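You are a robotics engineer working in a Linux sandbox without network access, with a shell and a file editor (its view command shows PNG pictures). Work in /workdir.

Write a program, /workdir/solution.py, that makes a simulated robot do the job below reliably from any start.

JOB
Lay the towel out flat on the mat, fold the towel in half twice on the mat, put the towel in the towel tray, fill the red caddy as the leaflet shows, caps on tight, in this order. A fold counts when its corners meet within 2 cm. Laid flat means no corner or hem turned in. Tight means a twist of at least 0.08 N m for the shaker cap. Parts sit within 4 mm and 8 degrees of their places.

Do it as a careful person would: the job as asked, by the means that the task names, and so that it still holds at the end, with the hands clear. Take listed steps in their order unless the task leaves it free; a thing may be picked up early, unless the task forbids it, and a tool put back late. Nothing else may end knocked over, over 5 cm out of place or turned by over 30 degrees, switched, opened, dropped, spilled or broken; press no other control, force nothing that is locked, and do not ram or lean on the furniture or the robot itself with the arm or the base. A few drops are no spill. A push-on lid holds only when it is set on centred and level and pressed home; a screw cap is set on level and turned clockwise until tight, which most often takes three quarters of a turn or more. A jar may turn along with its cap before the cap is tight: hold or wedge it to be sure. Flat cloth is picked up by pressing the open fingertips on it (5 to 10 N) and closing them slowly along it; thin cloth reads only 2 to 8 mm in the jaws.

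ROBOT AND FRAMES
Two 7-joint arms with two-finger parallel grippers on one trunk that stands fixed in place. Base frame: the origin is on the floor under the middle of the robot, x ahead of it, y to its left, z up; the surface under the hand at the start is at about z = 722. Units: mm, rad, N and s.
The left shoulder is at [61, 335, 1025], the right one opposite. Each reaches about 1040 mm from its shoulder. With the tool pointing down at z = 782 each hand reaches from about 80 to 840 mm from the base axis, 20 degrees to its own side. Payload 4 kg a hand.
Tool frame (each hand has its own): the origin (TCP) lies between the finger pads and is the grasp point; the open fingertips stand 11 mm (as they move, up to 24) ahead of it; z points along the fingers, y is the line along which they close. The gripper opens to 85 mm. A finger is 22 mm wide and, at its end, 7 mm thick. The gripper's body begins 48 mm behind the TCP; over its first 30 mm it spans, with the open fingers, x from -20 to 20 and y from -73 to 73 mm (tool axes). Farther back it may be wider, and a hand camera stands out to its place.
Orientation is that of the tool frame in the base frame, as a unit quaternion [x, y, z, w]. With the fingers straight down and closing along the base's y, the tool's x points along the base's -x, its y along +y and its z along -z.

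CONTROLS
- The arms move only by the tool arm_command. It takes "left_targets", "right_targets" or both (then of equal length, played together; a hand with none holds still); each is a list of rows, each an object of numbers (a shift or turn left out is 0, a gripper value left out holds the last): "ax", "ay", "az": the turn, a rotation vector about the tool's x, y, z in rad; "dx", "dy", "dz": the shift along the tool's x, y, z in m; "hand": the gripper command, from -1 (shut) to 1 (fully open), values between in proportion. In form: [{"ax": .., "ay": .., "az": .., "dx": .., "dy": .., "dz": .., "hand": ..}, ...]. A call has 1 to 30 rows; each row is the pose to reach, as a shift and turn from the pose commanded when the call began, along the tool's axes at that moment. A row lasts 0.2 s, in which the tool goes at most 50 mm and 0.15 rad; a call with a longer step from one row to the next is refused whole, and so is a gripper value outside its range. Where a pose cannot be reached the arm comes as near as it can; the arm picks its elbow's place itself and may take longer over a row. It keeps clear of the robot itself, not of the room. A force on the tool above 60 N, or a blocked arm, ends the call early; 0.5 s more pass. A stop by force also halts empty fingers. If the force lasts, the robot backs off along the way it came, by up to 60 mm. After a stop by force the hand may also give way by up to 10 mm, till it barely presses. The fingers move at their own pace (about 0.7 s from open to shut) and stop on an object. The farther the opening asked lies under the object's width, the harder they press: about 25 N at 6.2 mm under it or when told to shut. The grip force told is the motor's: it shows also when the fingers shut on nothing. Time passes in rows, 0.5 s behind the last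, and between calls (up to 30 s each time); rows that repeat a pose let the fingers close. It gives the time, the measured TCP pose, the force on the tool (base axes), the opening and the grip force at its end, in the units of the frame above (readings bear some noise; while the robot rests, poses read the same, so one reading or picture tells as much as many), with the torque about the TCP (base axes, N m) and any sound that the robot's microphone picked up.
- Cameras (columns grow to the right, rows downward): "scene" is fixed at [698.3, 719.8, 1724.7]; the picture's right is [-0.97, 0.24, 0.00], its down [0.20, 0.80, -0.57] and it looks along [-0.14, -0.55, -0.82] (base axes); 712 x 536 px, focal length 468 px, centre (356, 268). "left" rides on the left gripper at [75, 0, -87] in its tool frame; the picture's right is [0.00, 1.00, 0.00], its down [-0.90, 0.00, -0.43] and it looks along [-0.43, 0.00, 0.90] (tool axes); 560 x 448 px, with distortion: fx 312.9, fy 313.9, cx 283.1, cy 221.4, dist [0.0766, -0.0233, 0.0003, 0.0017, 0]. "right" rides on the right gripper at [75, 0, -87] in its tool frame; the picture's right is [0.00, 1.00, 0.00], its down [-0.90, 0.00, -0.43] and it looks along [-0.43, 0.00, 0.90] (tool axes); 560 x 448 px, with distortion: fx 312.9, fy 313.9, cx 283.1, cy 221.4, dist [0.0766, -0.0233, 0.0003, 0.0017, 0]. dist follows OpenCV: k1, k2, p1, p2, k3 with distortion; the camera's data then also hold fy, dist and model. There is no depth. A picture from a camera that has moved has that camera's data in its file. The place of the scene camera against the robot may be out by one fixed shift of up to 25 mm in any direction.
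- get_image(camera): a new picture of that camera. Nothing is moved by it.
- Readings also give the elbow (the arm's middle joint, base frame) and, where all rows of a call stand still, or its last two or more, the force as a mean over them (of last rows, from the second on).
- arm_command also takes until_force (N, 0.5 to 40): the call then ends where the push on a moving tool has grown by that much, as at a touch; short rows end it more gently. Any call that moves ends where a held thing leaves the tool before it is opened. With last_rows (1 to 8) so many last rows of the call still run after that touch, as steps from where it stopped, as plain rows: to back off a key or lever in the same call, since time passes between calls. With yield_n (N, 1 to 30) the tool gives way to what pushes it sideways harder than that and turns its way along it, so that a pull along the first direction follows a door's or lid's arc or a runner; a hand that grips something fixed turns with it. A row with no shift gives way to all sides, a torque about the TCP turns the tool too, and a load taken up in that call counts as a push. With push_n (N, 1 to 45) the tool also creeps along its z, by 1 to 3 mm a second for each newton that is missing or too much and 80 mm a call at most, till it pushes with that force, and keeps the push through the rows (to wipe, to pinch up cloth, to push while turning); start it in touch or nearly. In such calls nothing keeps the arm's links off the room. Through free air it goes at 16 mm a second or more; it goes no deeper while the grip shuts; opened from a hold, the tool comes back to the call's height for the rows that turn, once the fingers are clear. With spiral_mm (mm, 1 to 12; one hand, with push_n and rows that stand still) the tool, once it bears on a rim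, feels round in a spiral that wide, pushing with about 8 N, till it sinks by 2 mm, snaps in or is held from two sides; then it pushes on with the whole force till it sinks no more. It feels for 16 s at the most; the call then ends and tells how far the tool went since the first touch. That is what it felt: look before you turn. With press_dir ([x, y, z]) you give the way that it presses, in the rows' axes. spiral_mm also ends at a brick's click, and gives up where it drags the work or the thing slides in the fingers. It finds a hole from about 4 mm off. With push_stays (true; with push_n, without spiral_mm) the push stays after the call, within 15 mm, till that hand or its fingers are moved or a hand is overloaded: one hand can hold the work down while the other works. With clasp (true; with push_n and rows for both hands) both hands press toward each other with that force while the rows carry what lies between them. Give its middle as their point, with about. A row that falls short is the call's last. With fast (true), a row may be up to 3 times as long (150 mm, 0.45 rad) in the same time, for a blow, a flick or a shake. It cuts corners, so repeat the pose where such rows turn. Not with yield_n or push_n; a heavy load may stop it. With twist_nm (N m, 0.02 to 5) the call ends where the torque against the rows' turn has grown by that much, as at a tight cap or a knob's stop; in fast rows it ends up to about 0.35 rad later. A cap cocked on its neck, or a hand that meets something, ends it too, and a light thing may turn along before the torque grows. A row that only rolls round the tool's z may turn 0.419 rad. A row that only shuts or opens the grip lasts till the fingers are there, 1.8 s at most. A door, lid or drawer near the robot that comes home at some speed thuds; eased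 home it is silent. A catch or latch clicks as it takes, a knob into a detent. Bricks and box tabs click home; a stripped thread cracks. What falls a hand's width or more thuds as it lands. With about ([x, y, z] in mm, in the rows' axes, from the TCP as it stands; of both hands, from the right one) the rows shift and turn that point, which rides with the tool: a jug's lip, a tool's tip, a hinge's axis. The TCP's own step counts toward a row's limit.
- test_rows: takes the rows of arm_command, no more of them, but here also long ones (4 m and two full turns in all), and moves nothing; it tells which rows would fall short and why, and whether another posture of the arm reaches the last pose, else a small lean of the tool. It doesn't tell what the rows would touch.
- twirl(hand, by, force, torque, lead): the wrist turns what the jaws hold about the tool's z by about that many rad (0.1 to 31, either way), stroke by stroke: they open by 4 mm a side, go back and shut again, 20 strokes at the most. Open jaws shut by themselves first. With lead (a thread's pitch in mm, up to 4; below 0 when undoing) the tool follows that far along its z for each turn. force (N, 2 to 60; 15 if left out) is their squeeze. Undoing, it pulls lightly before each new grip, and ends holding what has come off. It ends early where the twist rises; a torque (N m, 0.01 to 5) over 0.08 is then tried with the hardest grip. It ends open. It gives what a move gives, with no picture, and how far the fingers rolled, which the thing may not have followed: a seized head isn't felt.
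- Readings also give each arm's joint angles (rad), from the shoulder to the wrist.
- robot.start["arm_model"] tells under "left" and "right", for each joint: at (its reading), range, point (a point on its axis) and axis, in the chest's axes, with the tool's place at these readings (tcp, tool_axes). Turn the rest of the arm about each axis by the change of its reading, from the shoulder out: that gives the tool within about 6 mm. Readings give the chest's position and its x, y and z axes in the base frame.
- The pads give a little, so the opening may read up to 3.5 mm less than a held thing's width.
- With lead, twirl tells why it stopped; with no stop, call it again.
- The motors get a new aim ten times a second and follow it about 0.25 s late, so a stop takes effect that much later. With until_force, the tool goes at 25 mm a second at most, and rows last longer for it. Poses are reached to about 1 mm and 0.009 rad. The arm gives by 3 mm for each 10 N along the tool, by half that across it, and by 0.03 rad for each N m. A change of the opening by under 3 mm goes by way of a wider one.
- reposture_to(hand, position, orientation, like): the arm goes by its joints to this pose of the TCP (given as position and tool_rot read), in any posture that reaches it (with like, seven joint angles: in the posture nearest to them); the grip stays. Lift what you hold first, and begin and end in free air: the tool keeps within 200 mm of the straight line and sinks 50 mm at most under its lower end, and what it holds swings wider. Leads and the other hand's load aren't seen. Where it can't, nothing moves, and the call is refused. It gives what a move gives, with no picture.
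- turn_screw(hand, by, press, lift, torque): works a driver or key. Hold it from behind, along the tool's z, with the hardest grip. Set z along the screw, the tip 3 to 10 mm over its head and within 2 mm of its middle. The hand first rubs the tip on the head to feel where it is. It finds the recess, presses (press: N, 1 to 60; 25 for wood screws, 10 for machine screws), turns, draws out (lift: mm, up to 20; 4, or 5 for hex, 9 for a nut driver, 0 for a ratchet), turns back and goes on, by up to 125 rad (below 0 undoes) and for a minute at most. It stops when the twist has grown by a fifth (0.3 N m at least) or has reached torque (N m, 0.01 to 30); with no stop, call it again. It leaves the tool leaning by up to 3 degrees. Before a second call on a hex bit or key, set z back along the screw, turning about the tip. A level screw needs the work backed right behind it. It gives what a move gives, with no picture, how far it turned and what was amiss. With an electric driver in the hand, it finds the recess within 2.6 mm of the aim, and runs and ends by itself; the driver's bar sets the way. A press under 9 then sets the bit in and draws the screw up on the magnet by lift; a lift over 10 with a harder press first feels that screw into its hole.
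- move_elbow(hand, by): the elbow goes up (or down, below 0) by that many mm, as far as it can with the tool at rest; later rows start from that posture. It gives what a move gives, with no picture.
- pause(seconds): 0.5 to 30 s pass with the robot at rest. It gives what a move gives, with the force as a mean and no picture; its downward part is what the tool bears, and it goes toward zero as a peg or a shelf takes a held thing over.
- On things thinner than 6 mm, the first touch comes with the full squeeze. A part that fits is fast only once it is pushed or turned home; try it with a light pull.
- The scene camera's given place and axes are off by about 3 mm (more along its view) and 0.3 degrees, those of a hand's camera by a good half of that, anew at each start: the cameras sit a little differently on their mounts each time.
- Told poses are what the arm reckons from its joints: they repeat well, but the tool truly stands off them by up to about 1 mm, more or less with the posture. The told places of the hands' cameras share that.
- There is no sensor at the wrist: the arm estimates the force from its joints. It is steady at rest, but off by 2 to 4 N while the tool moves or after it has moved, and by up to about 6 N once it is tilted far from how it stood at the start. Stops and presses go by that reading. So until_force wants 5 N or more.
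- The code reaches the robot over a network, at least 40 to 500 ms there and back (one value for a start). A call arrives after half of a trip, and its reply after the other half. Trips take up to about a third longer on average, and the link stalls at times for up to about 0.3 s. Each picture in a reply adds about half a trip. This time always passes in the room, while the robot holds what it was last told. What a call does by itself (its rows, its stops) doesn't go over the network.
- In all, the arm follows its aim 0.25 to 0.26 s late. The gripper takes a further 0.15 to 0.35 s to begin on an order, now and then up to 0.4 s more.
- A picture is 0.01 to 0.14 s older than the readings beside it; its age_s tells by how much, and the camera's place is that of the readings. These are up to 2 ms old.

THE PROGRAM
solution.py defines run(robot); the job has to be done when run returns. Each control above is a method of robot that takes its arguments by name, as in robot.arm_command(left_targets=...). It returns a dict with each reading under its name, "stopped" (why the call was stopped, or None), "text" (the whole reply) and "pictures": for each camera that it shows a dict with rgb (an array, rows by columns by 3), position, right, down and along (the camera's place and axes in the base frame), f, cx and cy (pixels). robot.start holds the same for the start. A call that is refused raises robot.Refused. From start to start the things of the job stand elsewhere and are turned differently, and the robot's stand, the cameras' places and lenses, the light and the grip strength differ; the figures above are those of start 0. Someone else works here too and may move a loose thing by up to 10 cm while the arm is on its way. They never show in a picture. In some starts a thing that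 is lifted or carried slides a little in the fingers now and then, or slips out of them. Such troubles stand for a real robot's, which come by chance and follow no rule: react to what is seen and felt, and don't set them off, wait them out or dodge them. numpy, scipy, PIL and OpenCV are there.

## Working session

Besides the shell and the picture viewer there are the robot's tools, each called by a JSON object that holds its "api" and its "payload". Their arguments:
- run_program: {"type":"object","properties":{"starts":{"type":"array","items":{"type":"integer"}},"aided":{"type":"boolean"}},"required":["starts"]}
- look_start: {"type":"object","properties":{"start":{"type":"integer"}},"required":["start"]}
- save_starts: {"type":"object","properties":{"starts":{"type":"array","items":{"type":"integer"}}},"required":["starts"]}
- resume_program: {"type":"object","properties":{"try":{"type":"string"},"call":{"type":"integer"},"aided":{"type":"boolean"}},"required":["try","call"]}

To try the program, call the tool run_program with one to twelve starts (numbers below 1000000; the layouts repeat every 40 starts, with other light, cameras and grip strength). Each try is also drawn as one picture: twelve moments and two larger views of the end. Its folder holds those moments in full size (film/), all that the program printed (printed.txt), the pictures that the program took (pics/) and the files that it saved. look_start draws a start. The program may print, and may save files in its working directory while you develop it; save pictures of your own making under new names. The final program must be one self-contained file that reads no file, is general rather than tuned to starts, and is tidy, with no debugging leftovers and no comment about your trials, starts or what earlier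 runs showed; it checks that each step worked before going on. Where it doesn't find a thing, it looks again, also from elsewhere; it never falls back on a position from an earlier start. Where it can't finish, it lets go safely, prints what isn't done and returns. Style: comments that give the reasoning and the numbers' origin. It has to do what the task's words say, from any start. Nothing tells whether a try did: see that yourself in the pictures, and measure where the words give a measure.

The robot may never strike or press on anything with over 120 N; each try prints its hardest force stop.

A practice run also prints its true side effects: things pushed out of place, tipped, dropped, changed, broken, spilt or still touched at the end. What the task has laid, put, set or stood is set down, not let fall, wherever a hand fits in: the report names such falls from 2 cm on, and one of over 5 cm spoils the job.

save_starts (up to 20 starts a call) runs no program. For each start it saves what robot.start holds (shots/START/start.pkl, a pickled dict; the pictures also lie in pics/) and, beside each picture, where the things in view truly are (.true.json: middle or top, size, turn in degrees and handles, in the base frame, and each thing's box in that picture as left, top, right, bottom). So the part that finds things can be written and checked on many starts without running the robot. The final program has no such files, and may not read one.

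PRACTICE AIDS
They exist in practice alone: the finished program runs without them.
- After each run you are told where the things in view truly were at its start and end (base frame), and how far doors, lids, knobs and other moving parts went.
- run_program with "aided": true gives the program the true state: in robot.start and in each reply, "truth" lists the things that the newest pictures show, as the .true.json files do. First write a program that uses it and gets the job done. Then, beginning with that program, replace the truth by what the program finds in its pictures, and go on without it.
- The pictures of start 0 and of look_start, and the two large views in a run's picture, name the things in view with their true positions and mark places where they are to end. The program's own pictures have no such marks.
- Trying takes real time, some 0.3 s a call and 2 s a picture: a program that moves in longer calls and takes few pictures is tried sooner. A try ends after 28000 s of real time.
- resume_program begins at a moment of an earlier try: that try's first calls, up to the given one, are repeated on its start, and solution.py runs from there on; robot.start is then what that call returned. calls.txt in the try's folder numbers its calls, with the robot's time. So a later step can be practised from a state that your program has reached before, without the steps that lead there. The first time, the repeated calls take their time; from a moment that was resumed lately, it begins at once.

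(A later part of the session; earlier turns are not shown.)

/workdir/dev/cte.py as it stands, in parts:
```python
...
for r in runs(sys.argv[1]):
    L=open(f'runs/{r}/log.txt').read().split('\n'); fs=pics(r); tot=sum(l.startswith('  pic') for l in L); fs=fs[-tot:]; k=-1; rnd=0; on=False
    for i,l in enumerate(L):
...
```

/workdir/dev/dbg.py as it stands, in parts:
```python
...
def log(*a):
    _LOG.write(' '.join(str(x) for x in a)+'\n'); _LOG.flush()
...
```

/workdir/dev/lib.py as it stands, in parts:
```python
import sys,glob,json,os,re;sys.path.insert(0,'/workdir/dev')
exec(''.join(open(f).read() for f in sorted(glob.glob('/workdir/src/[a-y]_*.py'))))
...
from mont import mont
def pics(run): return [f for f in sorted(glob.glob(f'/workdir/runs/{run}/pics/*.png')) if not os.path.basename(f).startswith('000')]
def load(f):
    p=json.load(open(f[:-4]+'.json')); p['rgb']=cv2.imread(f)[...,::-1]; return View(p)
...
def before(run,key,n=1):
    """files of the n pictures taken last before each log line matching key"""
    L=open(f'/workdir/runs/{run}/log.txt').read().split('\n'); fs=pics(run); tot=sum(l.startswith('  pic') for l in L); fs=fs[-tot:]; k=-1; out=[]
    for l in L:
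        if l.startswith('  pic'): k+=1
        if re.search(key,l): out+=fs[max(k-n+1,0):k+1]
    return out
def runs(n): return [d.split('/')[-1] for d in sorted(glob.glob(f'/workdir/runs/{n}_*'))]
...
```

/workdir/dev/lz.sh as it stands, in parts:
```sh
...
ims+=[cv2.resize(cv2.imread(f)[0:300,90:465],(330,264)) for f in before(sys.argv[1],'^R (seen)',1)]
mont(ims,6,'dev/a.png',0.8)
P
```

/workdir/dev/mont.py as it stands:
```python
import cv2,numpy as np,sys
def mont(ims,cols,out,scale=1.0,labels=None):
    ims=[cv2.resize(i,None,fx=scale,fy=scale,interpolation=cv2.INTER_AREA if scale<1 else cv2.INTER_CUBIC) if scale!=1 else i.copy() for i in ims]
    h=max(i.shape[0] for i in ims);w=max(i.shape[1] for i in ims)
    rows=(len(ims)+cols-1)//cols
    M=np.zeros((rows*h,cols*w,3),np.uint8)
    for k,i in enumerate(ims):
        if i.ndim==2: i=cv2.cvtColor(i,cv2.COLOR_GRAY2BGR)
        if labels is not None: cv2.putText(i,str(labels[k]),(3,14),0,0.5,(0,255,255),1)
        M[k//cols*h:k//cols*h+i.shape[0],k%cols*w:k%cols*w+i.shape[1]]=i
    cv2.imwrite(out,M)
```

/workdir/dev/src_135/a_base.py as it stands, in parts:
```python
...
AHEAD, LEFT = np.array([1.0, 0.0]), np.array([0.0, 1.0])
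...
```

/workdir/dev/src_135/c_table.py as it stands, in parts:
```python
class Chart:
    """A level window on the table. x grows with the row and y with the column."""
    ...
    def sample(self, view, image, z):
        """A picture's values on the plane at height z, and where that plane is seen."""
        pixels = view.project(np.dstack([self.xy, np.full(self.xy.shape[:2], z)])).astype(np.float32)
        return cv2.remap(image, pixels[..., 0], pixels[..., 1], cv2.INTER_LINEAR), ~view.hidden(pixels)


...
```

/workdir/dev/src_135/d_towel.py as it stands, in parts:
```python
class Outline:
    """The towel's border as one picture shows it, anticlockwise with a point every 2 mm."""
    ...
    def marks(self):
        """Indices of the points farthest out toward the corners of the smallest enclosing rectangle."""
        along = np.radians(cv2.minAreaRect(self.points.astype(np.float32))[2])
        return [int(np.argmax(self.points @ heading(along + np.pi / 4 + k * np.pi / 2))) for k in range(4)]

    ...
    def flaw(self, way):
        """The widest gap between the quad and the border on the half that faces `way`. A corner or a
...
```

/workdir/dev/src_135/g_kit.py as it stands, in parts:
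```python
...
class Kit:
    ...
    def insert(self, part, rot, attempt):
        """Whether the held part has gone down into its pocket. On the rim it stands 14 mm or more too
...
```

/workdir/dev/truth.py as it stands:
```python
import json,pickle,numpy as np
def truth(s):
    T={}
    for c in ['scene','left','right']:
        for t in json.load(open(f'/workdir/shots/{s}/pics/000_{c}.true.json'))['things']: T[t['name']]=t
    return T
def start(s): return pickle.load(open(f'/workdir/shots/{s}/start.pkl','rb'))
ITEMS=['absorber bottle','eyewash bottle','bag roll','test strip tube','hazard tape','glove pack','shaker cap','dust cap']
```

{"api": "run_program", "payload": {"starts": [323,340,346,332,352,345,358,334,326,349]}}

```text
start 323: the program ran to its end; ended at 1731 s after 848 calls; force stops 0; side effects: none; picture: runs/135_start323/film.png
truly, at the start (base frame, mm): towel middle [789.0, 144.0, 744.0], its own corners [[739.0, 174.0, 723.0], [890.0, 227.0, 721.0], [916.0, 60.0, 740.0], [699.0, 48.0, 723.0]], 35% lying open; mat top [600.0, 55.0, 722.0], turned -90.0 degrees; tray top [510.0, -340.0, 724.0], turned -90.0 degrees; spill kit caddy middle [420.0, 406.0, 736.0], turned -90.0 degrees; absorber bottle middle [683.0, 606.0, 757.0], turned -69.0 degrees; eyewash bottle middle [546.0, 537.0, 757.0], turned 49.0 degrees; test strip tube middle [566.0, 351.0, 750.0], turned -106.0 degrees; hazard tape middle [632.0, 328.0, 731.0], turned -104.0 degrees; glove pack middle [880.0, 518.0, 750.0], turned -18.0 degrees; shaker cap middle [770.0, 337.0, 727.0], turned -40.0 degrees; dust cap middle [579.0, 396.0, 730.0], turned 89.0 degrees; towel tray middle [510.0, -340.0, 735.0], turned -90.0 degrees
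truly, at the end (base frame, mm): towel middle [516.0, -346.0, 729.0], its own corners [[428.0, -268.0, 727.0], [425.0, -273.0, 726.0], [424.0, -275.0, 725.0], [422.0, -285.0, 729.0]], 25% lying open; mat top [600.0, 55.0, 722.0], turned -90.0 degrees; tray top [510.0, -340.0, 724.0], turned -90.0 degrees; spill kit caddy middle [420.0, 407.0, 736.0], turned -90.0 degrees; absorber bottle middle [449.0, 460.0, 762.0], turned -53.0 degrees; eyewash bottle middle [449.0, 396.0, 762.0], turned 79.0 degrees; bag roll middle [449.0, 344.0, 760.0], turned 103.0 degrees; test strip tube middle [392.0, 342.0, 755.0], turned -106.0 degrees; hazard tape middle [392.0, 467.0, 734.0], turned -91.0 degrees; glove pack middle [391.0, 394.0, 755.0], turned 90.0 degrees; shaker cap middle [449.0, 460.0, 797.0], turned -172.0 degrees; dust cap middle [449.0, 396.0, 800.0], turned 141.0 degrees; towel tray middle [510.0, -340.0, 735.0], turned -90.0 degrees; lockout padlock middle [440.0, -693.0, 755.0], turned -8.0 degrees; pocket lamp middle [523.0, -708.0, 753.0], turned -90.0 degrees

start 340: the program ran to its end; ended at 2928 s after 1380 calls; force stops 0; side effects: none; picture: runs/135_start340/film.png
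truly, at the start (base frame, mm): towel middle [740.0, 94.0, 741.0], its own corners [[681.0, 182.0, 723.0], [796.0, 160.0, 723.0], [761.0, 43.0, 776.0], [618.0, -40.0, 723.0]], 35% lying open; mat top [600.0, 5.0, 722.0], turned -90.0 degrees; tray top [510.0, -390.0, 724.0], turned -90.0 degrees; spill kit caddy middle [417.0, 263.0, 738.0], turned -85.0 degrees; absorber bottle middle [620.0, 425.0, 757.0], turned 53.0 degrees; eyewash bottle middle [796.0, 312.0, 757.0], turned 23.0 degrees; bag roll middle [609.0, 565.0, 755.0], turned 14.0 degrees; test strip tube middle [754.0, 476.0, 750.0], turned -14.0 degrees; hazard tape middle [658.0, 292.0, 729.0], turned -43.0 degrees; glove pack middle [579.0, 285.0, 751.0], turned 13.0 degrees; shaker cap middle [472.0, 483.0, 727.0], turned -51.0 degrees; dust cap middle [770.0, 190.0, 732.0], turned 19.0 degrees; towel tray middle [510.0, -390.0, 735.0], turned -90.0 degrees
truly, at the end (base frame, mm): towel middle [545.0, -68.0, 724.0], its own corners [[348.0, 79.0, 723.0], [348.0, -211.0, 723.0], [743.0, -212.0, 723.0], [732.0, 58.0, 736.0]], 98% lying open; mat top [600.0, 5.0, 722.0], turned -90.0 degrees; tray top [510.0, -390.0, 724.0], turned -90.0 degrees; spill kit caddy middle [418.0, 261.0, 738.0], turned -85.0 degrees; absorber bottle middle [443.0, 315.0, 764.0], turned 70.0 degrees; eyewash bottle middle [448.0, 251.0, 764.0], turned -38.0 degrees; bag roll middle [451.0, 200.0, 762.0], turned -63.0 degrees; test strip tube middle [395.0, 192.0, 757.0], turned -29.0 degrees; hazard tape middle [385.0, 318.0, 736.0], turned -45.0 degrees; glove pack middle [391.0, 244.0, 757.0], turned 95.0 degrees; shaker cap middle [443.0, 315.0, 799.0], turned 130.0 degrees; dust cap middle [448.0, 251.0, 802.0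], turned -9.0 degrees; towel tray middle [510.0, -390.0, 735.0], turned -90.0 degrees; lockout padlock middle [440.0, -743.0, 755.0], turned -8.0 degrees; pocket lamp middle [523.0, -758.0, 753.0], turned -90.0 degrees

start 346: the program ran to its end; ended at 3066 s after 1562 calls; force stops 0; side effects: none; picture: runs/135_start346/film.png
truly, at the start (base frame, mm): towel middle [662.0, 156.0, 741.0], its own corners [[608.0, 200.0, 723.0], [712.0, 216.0, 723.0], [699.0, 146.0, 748.0], [565.0, 36.0, 723.0]], 29% lying open; mat top [550.0, 55.0, 722.0], turned -90.0 degrees; tray top [460.0, -340.0, 724.0], turned -90.0 degrees; spill kit caddy middle [381.0, 357.0, 737.0], turned -93.0 degrees; absorber bottle middle [591.0, 139.0, 759.0], turned -165.0 degrees; eyewash bottle middle [429.0, 577.0, 757.0], turned 20.0 degrees; bag roll middle [559.0, 527.0, 755.0], turned 75.0 degrees; test strip tube middle [492.0, 541.0, 750.0], turned -170.0 degrees; hazard tape middle [755.0, 339.0, 731.0], turned -24.0 degrees; glove pack middle [750.0, 444.0, 750.0], turned 62.0 degrees; shaker cap middle [599.0, 344.0, 727.0], turned -55.0 degrees; dust cap middle [341.0, 524.0, 730.0], turned 28.0 degrees
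truly, at the end (base frame, mm): towel middle [519.0, -26.0, 724.0], its own corners [[723.0, -166.0, 725.0], [710.0, 116.0, 728.0], [317.0, 110.0, 723.0], [340.0, -164.0, 738.0]], 97% lying open; mat top [550.0, 55.0, 722.0], turned -90.0 degrees; tray top [460.0, -341.0, 724.0], turned -90.0 degrees; spill kit caddy middle [381.0, 357.0, 737.0], turned -92.0 degrees; absorber bottle middle [412.0, 409.0, 763.0], turned -103.0 degrees; eyewash bottle middle [409.0, 344.0, 764.0], turned 68.0 degrees; bag roll middle [408.0, 292.0, 762.0], turned -15.0 degrees; test strip tube middle [351.0, 293.0, 757.0], turned 163.0 degrees; hazard tape middle [355.0, 417.0, 735.0], turned -9.0 degrees; glove pack middle [352.0, 344.0, 757.0], turned 88.0 degrees; shaker cap middle [412.0, 410.0, 798.0], turned 171.0 degrees; dust cap middle [409.0, 345.0, 802.0], turned 43.0 degrees; towel tray middle [460.0, -341.0, 735.0], turned -90.0 degrees; lockout padlock middle [390.0, -693.0, 755.0], turned -8.0 degrees; pocket lamp middle [473.0, -708.0, 753.0], turned -90.0 degrees

start 332: the program ran to its end; ended at 2768 s after 1309 calls; force stops 0; side effects: none; picture: runs/135_start332/film.png
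truly, at the start (base frame, mm): towel middle [789.0, 171.0, 741.0], its own corners [[741.0, 218.0, 723.0], [851.0, 226.0, 723.0], [806.0, 141.0, 767.0], [688.0, 43.0, 723.0]], 31% lying open; mat top [650.0, 5.0, 722.0], turned -90.0 degrees; tray top [560.0, -390.0, 724.0], turned -90.0 degrees; spill kit caddy middle [457.0, 374.0, 736.0], turned -100.0 degrees; absorber bottle middle [725.0, 388.0, 757.0], turned -107.0 degrees; eyewash bottle middle [537.0, 205.0, 759.0], turned -154.0 degrees; bag roll middle [622.0, 500.0, 755.0], turned 24.0 degrees; test strip tube middle [682.0, 187.0, 752.0], turned 175.0 degrees; hazard tape middle [546.0, 108.0, 731.0], turned -89.0 degrees; glove pack middle [743.0, 451.0, 750.0], turned 99.0 degrees; shaker cap middle [741.0, 576.0, 727.0], turned -10.0 degrees; dust cap middle [607.0, 346.0, 730.0], turned 155.0 degrees; towel tray middle [560.0, -390.0, 735.0], turned -90.0 degrees
truly, at the end (base frame, mm): towel middle [551.0, -142.0, 733.0], its own corners [[391.0, -217.0, 729.0], [538.0, -276.0, 730.0], [519.0, -238.0, 736.0], [630.0, -191.0, 730.0]], 30% lying open; mat top [650.0, 5.0, 722.0], turned -90.0 degrees; tray top [560.0, -390.0, 724.0], turned -90.0 degrees; spill kit caddy middle [458.0, 373.0, 736.0], turned -101.0 degrees; absorber bottle middle [496.0, 420.0, 762.0], turned -122.0 degrees; eyewash bottle middle [484.0, 355.0, 762.0], turned -95.0 degrees; bag roll middle [474.0, 305.0, 760.0], turned 53.0 degrees; test strip tube middle [418.0, 314.0, 755.0], turned 175.0 degrees; hazard tape middle [441.0, 436.0, 734.0], turned -43.0 degrees; glove pack middle [428.0, 364.0, 755.0], turned 79.0 degrees; shaker cap middle [496.0, 420.0, 797.0], turned -176.0 degrees; dust cap middle [484.0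, 355.0, 800.0], turned -177.0 degrees; towel tray middle [560.0, -390.0, 735.0], turned -90.0 degrees; lockout padlock middle [490.0, -743.0, 755.0], turned -8.0 degrees

start 352: the program ran to its end; ended at 2639 s after 1265 calls; force stops 1, the hardest at 60 N; side effects: none; picture: runs/135_start352/film.png
truly, at the start (base frame, mm): towel middle [856.0, 262.0, 741.0], its own corners [[813.0, 313.0, 723.0], [917.0, 324.0, 723.0], [889.0, 218.0, 759.0], [730.0, 188.0, 723.0]], 29% lying open; mat top [650.0, 105.0, 722.0], turned -90.0 degrees; tray top [560.0, -290.0, 724.0], turned -90.0 degrees; spill kit caddy middle [458.0, 593.0, 736.0], turned -79.0 degrees; absorber bottle middle [689.0, 655.0, 757.0], turned 165.0 degrees; eyewash bottle middle [644.0, 386.0, 757.0], turned 165.0 degrees; bag roll middle [672.0, 552.0, 755.0], turned -104.0 degrees; test strip tube middle [491.0, 385.0, 750.0], turned 87.0 degrees; hazard tape middle [779.0, 336.0, 731.0], turned -10.0 degrees; glove pack middle [429.0, 436.0, 750.0], turned -140.0 degrees; shaker cap middle [546.0, 347.0, 729.0], turned 37.0 degrees; dust cap middle [678.0, 440.0, 730.0], turned -178.0 degrees; towel tray middle [560.0, -290.0, 735.0], turned -90.0 degrees
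truly, at the end (base frame, mm): towel middle [657.0, 2.0, 728.0], its own corners [[810.0, 129.0, 730.0], [543.0, 209.0, 723.0], [552.0, -177.0, 721.0], [787.0, -167.0, 725.0]], 81% lying open; mat top [650.0, 105.0, 722.0], turned -90.0 degrees; tray top [560.0, -290.0, 724.0], turned -90.0 degrees; spill kit caddy middle [458.0, 593.0, 736.0], turned -79.0 degrees; absorber bottle middle [476.0, 650.0, 762.0], turned -136.0 degrees; eyewash bottle middle [489.0, 588.0, 762.0], turned -136.0 degrees; bag roll middle [498.0, 537.0, 760.0], turned -59.0 degrees; test strip tube middle [443.0, 523.0, 755.0], turned 102.0 degrees; hazard tape middle [419.0, 646.0, 734.0], turned 22.0 degrees; glove pack middle [433.0, 575.0, 755.0], turned -78.0 degrees; shaker cap middle [476.0, 650.0, 797.0], turned -71.0 degrees; dust cap middle [489.0, 588.0, 800.0], turned -134.0 degrees; towel tray middle [560.0, -290.0, 735.0], turned -90.0 degrees; lockout padlock middle [490.0, -643.0, 755.0], turned -8.0 degrees

start 345: the program ran to its end; ended at 711 s after 401 calls; force stops 0; side effects: none; picture: runs/135_start345/film.png
truly, at the start (base frame, mm): towel middle [661.0, 81.0, 741.0], its own corners [[633.0, 163.0, 726.0], [719.0, 104.0, 723.0], [773.0, 0.0, 723.0], [561.0, 1.0, 723.0]], 31% lying open; mat top [500.0, 5.0, 722.0], turned -90.0 degrees; tray top [410.0, -390.0, 724.0], turned -90.0 degrees; spill kit caddy middle [383.0, 272.0, 738.0], turned 107.0 degrees; absorber bottle middle [779.0, 361.0, 757.0], turned 99.0 degrees; eyewash bottle middle [459.0, 419.0, 757.0], turned -31.0 degrees; bag roll middle [324.0, 459.0, 755.0], turned 87.0 degrees; test strip tube middle [526.0, 299.0, 750.0], turned 159.0 degrees; hazard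 tape middle [654.0, 278.0, 731.0], turned 41.0 degrees; glove pack middle [267.0, 464.0, 750.0], turned 139.0 degrees; shaker cap middle [632.0, 390.0, 727.0], turned -176.0 degrees; dust cap middle [640.0, 507.0, 730.0], turned 12.0 degrees; towel tray middle [410.0, -390.0, 735.0], turned -90.0 degrees
truly, at the end (base frame, mm): towel middle [420.0, -398.0, 729.0], its own corners [[323.0, -331.0, 732.0], [319.0, -347.0, 725.0], [319.0, -336.0, 726.0], [324.0, -332.0, 726.0]], 25% lying open; mat top [500.0, 5.0, 722.0], turned -90.0 degrees; tray top [410.0, -390.0, 724.0], turned -90.0 degrees; spill kit caddy middle [384.0, 274.0, 738.0], turned 107.0 degrees; absorber bottle middle [371.0, 217.0, 765.0], turned 81.0 degrees; eyewash bottle middle [354.0, 278.0, 764.0], turned -92.0 degrees; bag roll middle [338.0, 328.0, 761.0], turned 27.0 degrees; test strip tube middle [391.0, 346.0, 756.0], turned 159.0 degrees; hazard tape middle [429.0, 226.0, 737.0], turned 38.0 degrees; glove pack middle [408.0, 297.0, 756.0], turned 107.0 degrees; shaker cap middle [371.0, 217.0, 800.0], turned 1.0 degrees; dust cap middle [354.0, 279.0, 802.0], turned -33.0 degrees; towel tray middle [410.0, -390.0, 735.0], turned -90.0 degrees; pocket lamp middle [423.0, -758.0, 753.0], turned -90.0 degrees; lockout padlock middle [340.0, -743.0, 755.0], turned -8.0 degrees

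start 358: the program ran to its end; ended at 1004 s after 556 calls; force stops 0; side effects: none; picture: runs/135_start358/film.png
truly, at the start (base frame, mm): towel middle [602.0, 160.0, 742.0], its own corners [[563.0, 229.0, 723.0], [658.0, 180.0, 726.0], [621.0, 131.0, 770.0], [498.0, 75.0, 723.0]], 26% lying open; mat top [500.0, 55.0, 722.0], turned -90.0 degrees; tray top [410.0, -340.0, 724.0], turned -90.0 degrees; spill kit caddy middle [295.0, 437.0, 736.0], turned -94.0 degrees; absorber bottle middle [570.0, 285.0, 759.0], turned -120.0 degrees; eyewash bottle middle [567.0, 357.0, 757.0], turned 134.0 degrees; bag roll middle [409.0, 531.0, 755.0], turned -57.0 degrees; test strip tube middle [507.0, 197.0, 752.0], turned 102.0 degrees; hazard tape middle [451.0, 439.0, 729.0], turned -106.0 degrees; glove pack middle [625.0, 548.0, 750.0], turned -176.0 degrees; shaker cap middle [557.0, 426.0, 727.0], turned 66.0 degrees; dust cap middle [693.0, 334.0, 730.0], turned 176.0 degrees; towel tray middle [410.0, -340.0, 735.0], turned -90.0 degrees
truly, at the end (base frame, mm): towel middle [421.0, -334.0, 729.0], its own corners [[330.0, -260.0, 729.0], [328.0, -260.0, 732.0], [314.0, -281.0, 727.0], [330.0, -268.0, 725.0]], 27% lying open; mat top [500.0, 55.0, 722.0], turned -90.0 degrees; tray top [410.0, -340.0, 724.0], turned -90.0 degrees; spill kit caddy middle [296.0, 437.0, 736.0], turned -94.0 degrees; absorber bottle middle [329.0, 488.0, 762.0], turned -8.0 degrees; eyewash bottle middle [324.0, 422.0, 762.0], turned -165.0 degrees; bag roll middle [320.0, 370.0, 760.0], turned -27.0 degrees; test strip tube middle [264.0, 374.0, 755.0], turned 102.0 degrees; hazard tape middle [272.0, 498.0, 734.0], turned -122.0 degrees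; glove pack middle [267.0, 425.0, 755.0], turned 86.0 degrees; shaker cap middle [329.0, 488.0, 797.0], turned -61.0 degrees; dust cap middle [324.0, 422.0, 800.0], turned -139.0 degrees; towel tray middle [410.0, -340.0, 735.0], turned -90.0 degrees; pocket lamp middle [423.0, -708.0, 753.0], turned -90.0 degrees; lockout padlock middle [340.0, -693.0, 755.0], turned -8.0 degrees; leaflet middle [750.0, -369.0, 804.0], turned -89.0 degrees

start 334: the program ran to its end; ended at 2706 s after 1350 calls; force stops 0; side effects: none; picture: runs/135_start334/film.png
truly, at the start (base frame, mm): towel middle [747.0, 207.0, 740.0], its own corners [[707.0, 252.0, 723.0], [811.0, 253.0, 731.0], [778.0, 194.0, 752.0], [642.0, 101.0, 723.0]], 27% lying open; mat top [600.0, 105.0, 722.0], turned -90.0 degrees; tray top [510.0, -290.0, 724.0], turned -90.0 degrees; spill kit caddy middle [508.0, 307.0, 738.0], turned -141.0 degrees; absorber bottle middle [627.0, 465.0, 757.0], turned 61.0 degrees; eyewash bottle middle [379.0, 590.0, 757.0], turned -78.0 degrees; bag roll middle [663.0, 271.0, 757.0], turned 88.0 degrees; test strip tube middle [369.0, 405.0, 750.0], turned 119.0 degrees; hazard tape middle [855.0, 511.0, 729.0], turned 47.0 degrees; glove pack middle [807.0, 383.0, 751.0], turned 74.0 degrees; shaker cap middle [686.0, 383.0, 727.0], turned -13.0 degrees; dust cap middle [678.0, 568.0, 730.0], turned 23.0 degrees; towel tray middle [510.0, -290.0, 735.0], turned -90.0 degrees
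truly, at the end (base frame, mm): towel middle [515.0, 62.0, 727.0], its own corners [[431.0, 143.0, 736.0], [422.0, 133.0, 726.0], [418.0, 124.0, 725.0], [423.0, 122.0, 751.0]], 26% lying open; mat top [600.0, 105.0, 722.0], turned -90.0 degrees; tray top [510.0, -290.0, 724.0], turned -90.0 degrees; spill kit caddy middle [509.0, 307.0, 738.0], turned -141.0 degrees; absorber bottle middle [568.0, 317.0, 764.0], turned 76.0 degrees; eyewash bottle middle [518.0, 277.0, 764.0], turned -113.0 degrees; bag roll middle [477.0, 245.0, 762.0], turned 103.0 degrees; test strip tube middle [440.0, 289.0, 757.0], turned 89.0 degrees; hazard tape middle [538.0, 366.0, 736.0], turned 1.0 degrees; glove pack middle [480.0, 321.0, 757.0], turned 39.0 degrees; shaker cap middle [568.0, 317.0, 799.0], turned -178.0 degrees; dust cap middle [518.0, 277.0, 802.0], turned -6.0 degrees; towel tray middle [510.0, -290.0, 735.0], turned -90.0 degrees; lockout padlock middle [440.0, -643.0, 755.0], turned -8.0 degrees

start 326: the program ran to its end; ended at 2369 s after 1079 calls; force stops 0; side effects: none; picture: runs/135_start326/film.png
truly, at the start (base frame, mm): towel middle [781.0, 175.0, 738.0], its own corners [[723.0, 242.0, 723.0], [841.0, 244.0, 726.0], [841.0, 164.0, 750.0], [684.0, 89.0, 723.0]], 28% lying open; mat top [600.0, 5.0, 722.0], turned -90.0 degrees; tray top [510.0, -390.0, 724.0], turned -90.0 degrees; spill kit caddy middle [418.0, 268.0, 738.0], turned 81.0 degrees; absorber bottle middle [659.0, 416.0, 757.0], turned 19.0 degrees; eyewash bottle middle [644.0, 199.0, 759.0], turned 9.0 degrees; bag roll middle [784.0, 383.0, 755.0], turned -175.0 degrees; test strip tube middle [545.0, 391.0, 750.0], turned -157.0 degrees; hazard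 tape middle [380.0, 467.0, 729.0], turned 16.0 degrees; glove pack middle [550.0, 458.0, 750.0], turned 87.0 degrees; shaker cap middle [577.0, 523.0, 727.0], turned -15.0 degrees; dust cap middle [524.0, 267.0, 732.0], turned -72.0 degrees; towel tray middle [510.0, -390.0, 735.0], turned -90.0 degrees
truly, at the end (base frame, mm): towel middle [513.0, -389.0, 729.0], its own corners [[422.0, -320.0, 730.0], [414.0, -327.0, 725.0], [416.0, -314.0, 725.0], [426.0, -317.0, 728.0]], 26% lying open; mat top [600.0, 5.0, 722.0], turned -90.0 degrees; tray top [510.0, -390.0, 724.0], turned -90.0 degrees; spill kit caddy middle [418.0, 269.0, 738.0], turned 80.0 degrees; absorber bottle middle [381.0, 224.0, 765.0], turned 16.0 degrees; eyewash bottle middle [394.0, 287.0, 764.0], turned 68.0 degrees; bag roll middle [402.0, 339.0, 761.0], turned -115.0 degrees; test strip tube middle [457.0, 330.0, 756.0], turned -174.0 degrees; hazard tape middle [436.0, 206.0, 738.0], turned -29.0 degrees; glove pack middle [449.0, 279.0, 757.0], turned 80.0 degrees; shaker cap middle [381.0, 225.0, 800.0], turned 147.0 degrees; dust cap middle [394.0, 288.0, 802.0], turned -120.0 degrees; towel tray middle [510.0, -390.0, 735.0], turned -90.0 degrees; lockout padlock middle [440.0, -743.0, 755.0], turned -8.0 degrees

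start 349: the program ran to its end; ended at 807 s after 406 calls; force stops 0; side effects: none; picture: runs/135_start349/film.png
truly, at the start (base frame, mm): towel middle [768.0, 160.0, 740.0], its own corners [[695.0, 198.0, 723.0], [807.0, 236.0, 730.0], [801.0, 160.0, 762.0], [768.0, 30.0, 725.0]], 28% lying open; mat top [600.0, 5.0, 722.0], turned -90.0 degrees; tray top [510.0, -390.0, 724.0], turned -90.0 degrees; spill kit caddy middle [414.0, 403.0, 736.0], turned -90.0 degrees; absorber bottle middle [523.0, 485.0, 757.0], turned -57.0 degrees; eyewash bottle middle [860.0, 489.0, 757.0], turned -163.0 degrees; bag roll middle [735.0, 426.0, 755.0], turned 115.0 degrees; test strip tube middle [768.0, 369.0, 750.0], turned -126.0 degrees; hazard tape middle [544.0, 220.0, 731.0], turned 167.0 degrees; glove pack middle [548.0, 145.0, 752.0], turned 44.0 degrees; shaker cap middle [604.0, 542.0, 727.0], turned 21.0 degrees; dust cap middle [536.0, 361.0, 730.0], turned -115.0 degrees; towel tray middle [510.0, -390.0, 735.0], turned -90.0 degrees
truly, at the end (base frame, mm): towel middle [516.0, -381.0, 728.0], its own corners [[420.0, -315.0, 730.0], [421.0, -315.0, 725.0], [421.0, -310.0, 726.0], [425.0, -308.0, 727.0]], 26% lying open; mat top [600.0, 5.0, 722.0], turned -90.0 degrees; tray top [510.0, -390.0, 724.0], turned -90.0 degrees; spill kit caddy middle [414.0, 402.0, 736.0], turned -90.0 degrees; absorber bottle middle [441.0, 453.0, 762.0], turned -26.0 degrees; eyewash bottle middle [443.0, 391.0, 762.0], turned -128.0 degrees; bag roll middle [442.0, 337.0, 760.0], turned 56.0 degrees; test strip tube middle [386.0, 335.0, 755.0], turned -123.0 degrees; hazard tape middle [385.0, 461.0, 734.0], turned -164.0 degrees;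 glove pack middle [386.0, 388.0, 755.0], turned 90.0 degrees; shaker cap middle [441.0, 453.0, 797.0], turned -128.0 degrees; dust cap middle [443.0, 391.0, 800.0], turned -70.0 degrees; towel tray middle [510.0, -390.0, 735.0], turned -90.0 degrees; lockout padlock middle [440.0, -743.0, 755.0], turned -8.0 degrees
```

```bash
cd /workdir; for d in runs/135_*; do echo "== ${d#runs/135_start}"; grep -E "^(F flat|R )" $d/log.txt | grep -v -E "budget|Not done" | sed -E 's/^F flat //; s/, /,/g; s/^R //; s/the //g; s/ 0\.([0-9][0-9])[0-9]*$/.\1/; s/\] \[/]/; s/corners of //; s/towel doesn.t lie flat/NOTFLAT/' | tr '\n' ' ' | sed -E 's/(! [A-Za-z'"'"' ]+(:[a-z0-9 ;]+)?)/\1\n/g'; echo; done | cut -c1-330
```

```text
== 323
[387,384,285,294]6,5].93 [394,393,292,290]7,3].95 FLAT @802 w [2.4,2.4] m7 w [10.8,6.8] m25 ! second fold don't meet 
[372,393,239,251]11,49].76 [393,395,292,291]2,25].95 [394,400,288,295]4,5].96 FLAT @1528 w [2.4,2.4] m4 w [4.0,6.8] m21 ! second fold don't meet 
[343,383,248,302]12,11].82 [386,395,291,290]5,23].94 [395,394,288,296]5,7].96 FLAT @2246 w [2.4,2.4] m4 w [4.4,6.0] m19 m8 STOWED @2513 ! The job is done
. 
== 326
[379,378,277,252]6,36].82 [385,393,293,287]5,22].93 [395,395,288,293]3,4].95 FLAT @565 w [2.4,2.4] m5 w [4.0,3.5] m22 ! second fold don't meet 
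[430,195,224,430]11,25].42 ! NOTFLAT 
[341,392,287,292]29,2].86 [390,395,290,292]4,3].94 FLAT @1427 w [2.4,2.4] m3 w [4.4,4.4] m30 ! second fold don't meet 
! towel's third corner isn't in view 
[393,356,273,292]22,5].88 ! NOTFLAT 
[392,391,291,289]11,5].94 [382,393,292,280]10,7].92 [392,392,293,288]11,4].94 [383,395,293,287]11,3].93 [397,387,296,262]20,13] 0.9 [393,390,289,286]12,7].93 [367,378,265,246]25,28] 0.8 ! NOTFLAT 
[395,381,271,294]4,9].91 [393,391,288,287]5,6].93 FLAT @3388 w [2.4,2.9] m2 w [4.4,5.3] m7 m16 STOWED @3685 ! The job is done
. 
== 332
[310,418,271,304]8,28].84 [391,395,289,292]4,30].94 [388,393,297,277]8,43].91 [392,394,291,292]2,9].95 [390,394,290,293]4,9].95 [370,355,235,302]10,15].80 ! NOTFLAT 
[379,392,287,290]19,4].92 [383,396,295,286]12,6].93 [389,395,295,287]11,6].94 [393,395,292,291]4,6].95 FLAT @1286 w [2.4,2.4] m3 w [4.3,6.7] m56 ! second fold don't meet 
[59,168,349,381]30,92].23 ! NOTFLAT 
[386,387,288,284]12,5].92 [384,396,292,288]9,5].94 [374,403,294,281]7,9].92 [389,396,289,282]24,8].91 [380,397,285,284]18,5].91 [380,394,274,280]21,12].88 [390,388,285,291]10,6].92 ! NOTFLAT 
[388,382,278,291]9,8].90 [384,393,290,288]3,5].93 [400,379,286,215]6,32].81 [382,388,301,274]6,43].89 [389,391,280,293]14,8].92 [339,412,255,269]20,16].80 [389,391,297,276]6,24].92 ! NOTFLAT 
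[377,395,273,292]13,5].91 [385,393,286,291]7,3].93 [390,392,286,296]4,4].94 FLAT @3773 w [2.4,2.4] m5 w [4.3,6.7] m16 m28 ! towel's layers have shifted on way into tray 
! towel's third corner isn't in view 

== 334
[387,390,261,208]8,4].75 [393,393,297,289]6,3].95 FLAT @414 w [2.6,2.6] m4 w [5.1,6.7] m23 ! second fold don't meet 
[390,389,231,233]9,5].74 [390,393,227,232]5,4].74 ! NOTFLAT 
[366,387,263,225]17,8].76 [379,399,284,293]23,10].92 [389,394,292,292]6,7].94 FLAT @1714 w [2.6,2.6] m5 w [4.5,4.5] m58 ! second fold don't meet 
[348,400,294,234]10,19].81 [389,395,228,304]33,45].84 ! NOTFLAT 
[314,416,191,273]19,29].68 [350,399,275,299]22,50].86 ! towel's edge is turned in too far 
[381,378,261,244]11,3].79 [388,393,291,291]11,6].94 [392,390,289,290]9,5].94 [393,393,291,291]4,4].95 FLAT @3195 w [2.6,2.6] m2 w [4.8,4.8] m20 ! second fold don't meet 
[298,283,380,288]8,6].79 ! NOTFLAT 
[243,341,239,385]18,35].69 ! NOTFLAT 
[382,391,256,229]11,9].77 [357,375,297,283]7,20].88 [395,394,291,292]2,4].95 FLAT @4514 w [2.6,2.6] m4 w [4.8,3.8] m30 ! second fold don't meet 

== 340
[360,385,264,300]12,5].87 [389,390,292,290]6,3].94 FLAT @643 w [2.3,2.3] m7 w [4.0,10.8] m65 ! second fold don't meet 
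! towel's third corner isn't in view 
[410,235,224,410]18,28].34 ! NOTFLAT 
! towel's third corner isn't in view 
[369,389,286,289]14,9].90 [382,395,289,287]6,17].93 [367,405,293,288]2,16].92 [395,389,293,287]3,15].94 [395,395,291,293]2,7].96 FLAT @2062 w [2.3,2.3] m1 w [4.4,4.0] m14 m29 ! towel's layers have shifted on way into tray 
[383,383,281,290]7,10].91 [392,394,291,293]3,16].95 [393,399,292,292]3,14].96 [396,393,292,291]5,15].95 [392,401,291,292]7,14].95 [393,396,294,290]7,17].95 [393,398,290,294]3,15].95 ! NOTFLAT 
[391,384,290,293]9,6].94 [386,399,291,293]13,16].94 [391,397,291,295]12,9].96 [395,390,294,293]14,15].95 [395,388,283,298]34,9].93 [392,395,291,293]15,5].95 [392,394,294,292]16,3].95 ! NOTFLAT 
[392,389,283,293]12,8].93 [389,395,286,293]10,18].93 [396,397,293,294]13,11].96 [383,397,292,291]15,10].93 [396,395,293,293]11,8].96 [394,395,291,291]14,6].95 [395,396,293,294]12,7].96 ! NOTFLAT 

== 345
[359,400,274,297]19,4].89 [395,393,292,293]4,4].95 FLAT @395 w [2.4,2.4] m4 w [4.3,4.8] m6 m5 STOWED @631 ! The job is done
. 
== 346
[356,391,282,226]11,37].79 [385,389,290,289]7,4].93 [376,398,267,298]31,7].89 [381,394,258,260]39,14].82 [386,393,269,253]15,6].85 ! NOTFLAT 
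[392,389,283,296]20,4].93 [392,393,289,291]16,5].94 [389,395,287,291]12,7].93 [392,392,287,290]14,3].93 [392,392,285,292]11,5].93 [392,392,285,294]12,3].94 [393,392,286,293]11,6].94 ! NOTFLAT 
[397,253,217,397]22,31].32 ! NOTFLAT 
[386,393,274,223]18,3].80 [389,389,292,289]18,7].93 [390,389,284,285]34,10].90 [393,387,290,288]28,5].93 [391,390,294,282]28,18].92 [394,392,292,291]12,6].95 [390,393,293,286]16,8].93 ! NOTFLAT 
[386,388,286,290]5,12].92 [392,395,288,291]5,16].94 [381,396,297,283]6,15].93 [398,354,277,296]12,12].88 ! NOTFLAT 
[393,386,251,160]15,11].65 [385,391,288,291]12,7].93 [393,391,293,289]17,5].94 [376,395,291,290]18,4].93 [394,395,288,295]15,5].95 [396,389,289,288]16,8].93 [394,393,287,293]13,4].94 ! NOTFLAT 
[388,375,236,214]9,11].71 [387,389,294,283]11,9].92 [391,392,291,290]9,9].94 [391,396,282,296]13,9].93 [376,398,291,266]8,14].89 [389,395,288,291]7,13].94 [390,391,287,288]5,9].93 ! NOTFLAT 
! hazard tape isn't where it was 
! hazard tape isn't where it was 
! hazard tape isn't where it was 
! eyewash bottle slipped out of fingers 

== 349
[394,381,274,297]7,5].92 [393,393,289,294]3,5].95 FLAT @465 w [2.4,2.4] m6 w [4.4,4.0] m12 m15 STOWED @725 ! The job is done
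. 
== 352
[387,387,285,297]16,5].93 [394,397,292,294]4,3].96 FLAT @561 w [2.4,2.4] m6 w [4.4,3.6] m23 ! second fold don't meet 
! hanging towel isn't in view 
[397,384,288,295]8,3].94 [396,376,286,293]17,13].92 [395,388,292,295]7,7].95 FLAT @2459 w [2.4,2.4] m3 w [4.4,8.4] m38 ! second fold don't meet 
! towel's third corner isn't in view 
[373,380,272,295]15,4].89 [397,388,290,277]45,11].90 [392,393,291,292]42,7].93 ! towel's edge is turned in too far 
[363,397,217,294]21,13].80 [386,393,289,294]4,5].94 FLAT @3851 w [2.4,2.4] m5 w [10.0,3.6] m35 ! second fold don't meet 
[263,269,335,381]14,18].78 ! NOTFLAT 

== 358
[373,386,257,221]17,34].78 [347,384,249,306]25,10].84 ! NOTFLAT 
[376,393,215,279]26,19].78 [391,392,290,293]4,4].95 FLAT @918 w [2.5,2.5] m5 w [3.9,3.9] m6 m14 STOWED @1152 ! The job is done
. 
```

```bash
cd /workdir; cat > /tmp/m.py <<'E'
import sys;sys.path.insert(0,'/workdir/dev')
from lib import *
ims=[]
for r in runs('135'):
    L=open(f'runs/{r}/log.txt').read().split('\n'); fs=pics(r); tot=sum(l.startswith('  pic') for l in L); fs=fs[-tot:]; k=-1; stage=0; w=''
    for l in L:
        if l.startswith('  pic'): k+=1
        if l.startswith('R FLAT'): stage=0
        if l.startswith('R w'): w=l[4:]
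        if re.match(r'R m\d',l):
            stage+=1
            if stage<2: continue
            v=load(fs[k if stage==2 else k-1]); o=Outline(v,z=724 if stage==2 else 728)
            ch=Chart(o.middle-(125,100),o.middle+(125,100),1.0); im,_=ch.sample(v,v.rgb,726.0)
            im=np.ascontiguousarray(np.clip((im[::-1,::-1,::-1]-40)*1.35,0,255).astype(np.uint8))
            cv2.putText(im,f"{r[9:]} {'T' if stage==3 else ''}{l[2:]} {w}",(2,12),0,0.42,(255,255,255),1); ims.append(im)
mont(ims,7,'dev/a.png',1.1)
E
python3 /tmp/m.py
```

```text
Traceback (most recent call last):
  File "/tmp/m.py", line 13, in <module>
    v=load(fs[k if stage==2 else k-1]); o=Outline(v,z=724 if stage==2 else 728)
                                          ~~~~~~~^^^^^^^^^^^^^^^^^^^^^^^^^^^^^^
  File "<string>", line 578, in __init__
lib.Setback: the towel isn't in view
```

View /workdir/dev/a.png

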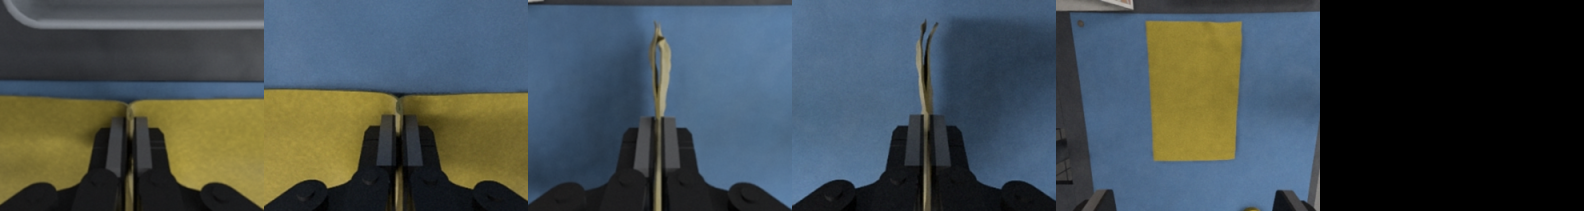

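```bash
cd /workdir; python3 - <<'P'
import sys;sys.path.insert(0,'dev')
from lib import *
ims=[]
for r,sl in (('135_start340',slice(-21,None,2)),('135_start346',slice(5,None,3)),('135_start326',slice(7,13,2))):
    for f in before(r,'^F flat')[sl]:
        v=load(f); o=Outline(v); ch=Chart(o.middle-(220,170),o.middle+(220,170),1.5); im,_=ch.sample(v,v.rgb,724.0)
        im=np.ascontiguousarray(np.clip((im[::-1,::-1,::-1]-40)*1.35,0,255).astype(np.uint8))
        cv2.putText(im,"%s %d %d"%(r[9:],o.flaw(AHEAD),o.flaw(-AHEAD)),(60,150),0,0.5,(0,0,0),1); ims.append(im)
mont(ims,8,'dev/b.png',0.95)
P
```

```text
Traceback (most recent call last):
  File "<stdin>", line 8, in <module>
  File "<string>", line 625, in flaw
numpy._core._exceptions._ArrayMemoryError: Unable to allocate 897. GiB for an array with shape (103329, 582452, 2) and data type float64
```

View /workdir/dev/b.png

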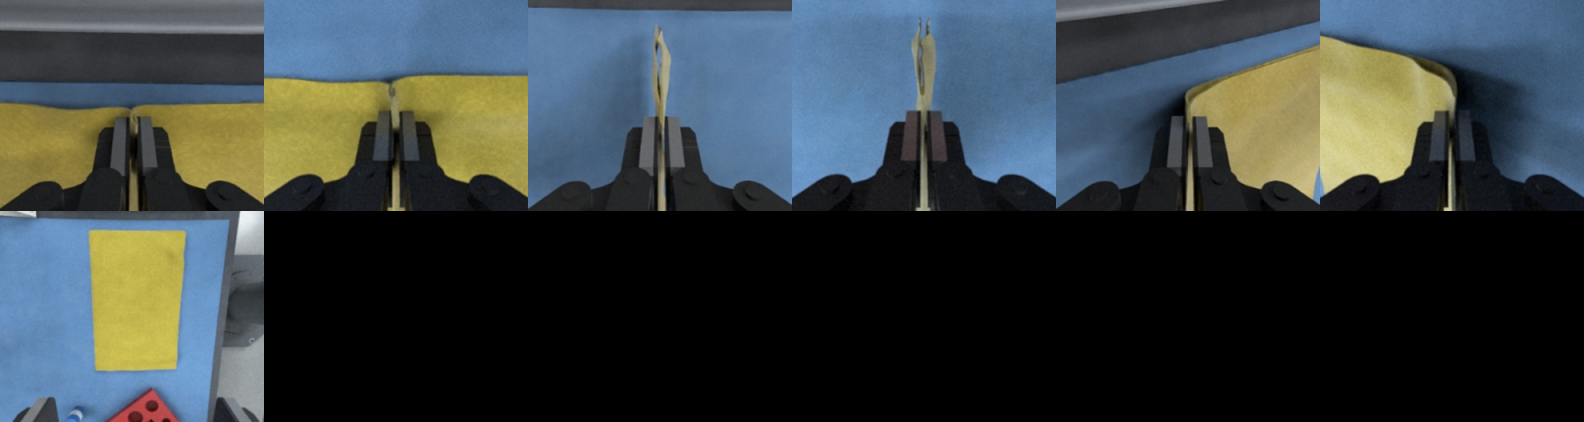

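```bash
cd /workdir; python3 - <<'P'
s=open('dev/lib.py').read()
s=s.replace("sorted(glob.glob(f'/workdir/runs/{run}/pics/*.png')) if","sorted(glob.glob(f'/workdir/runs/{run}/pics/*.png'),key=lambda f:int(os.path.basename(f).split('_')[0])) if")
open('dev/lib.py','w').write(s)
P
rm dev/a.png dev/b.png; python3 /tmp/m.py; python3 - <<'P'
import sys;sys.path.insert(0,'dev')
from lib import *
ims=[]
for r,sl in (('135_start340',slice(-21,None,2)),('135_start346',slice(5,None,3)),('135_start326',slice(7,13,2))):
    for f in before(r,'^F flat')[sl]:
        v=load(f); o=Outline(v); ch=Chart(o.middle-(220,170),o.middle+(220,170),1.5); im,_=ch.sample(v,v.rgb,724.0)
        im=np.ascontiguousarray(np.clip((im[::-1,::-1,::-1]-40)*1.35,0,255).astype(np.uint8))
        cv2.putText(im,"%s %d %d"%(r[9:],o.flaw(AHEAD),o.flaw(-AHEAD)),(60,150),0,0.5,(0,0,0),1); ims.append(im)
mont(ims,8,'dev/b.png',0.95)
P
```

```text
(no output)
```

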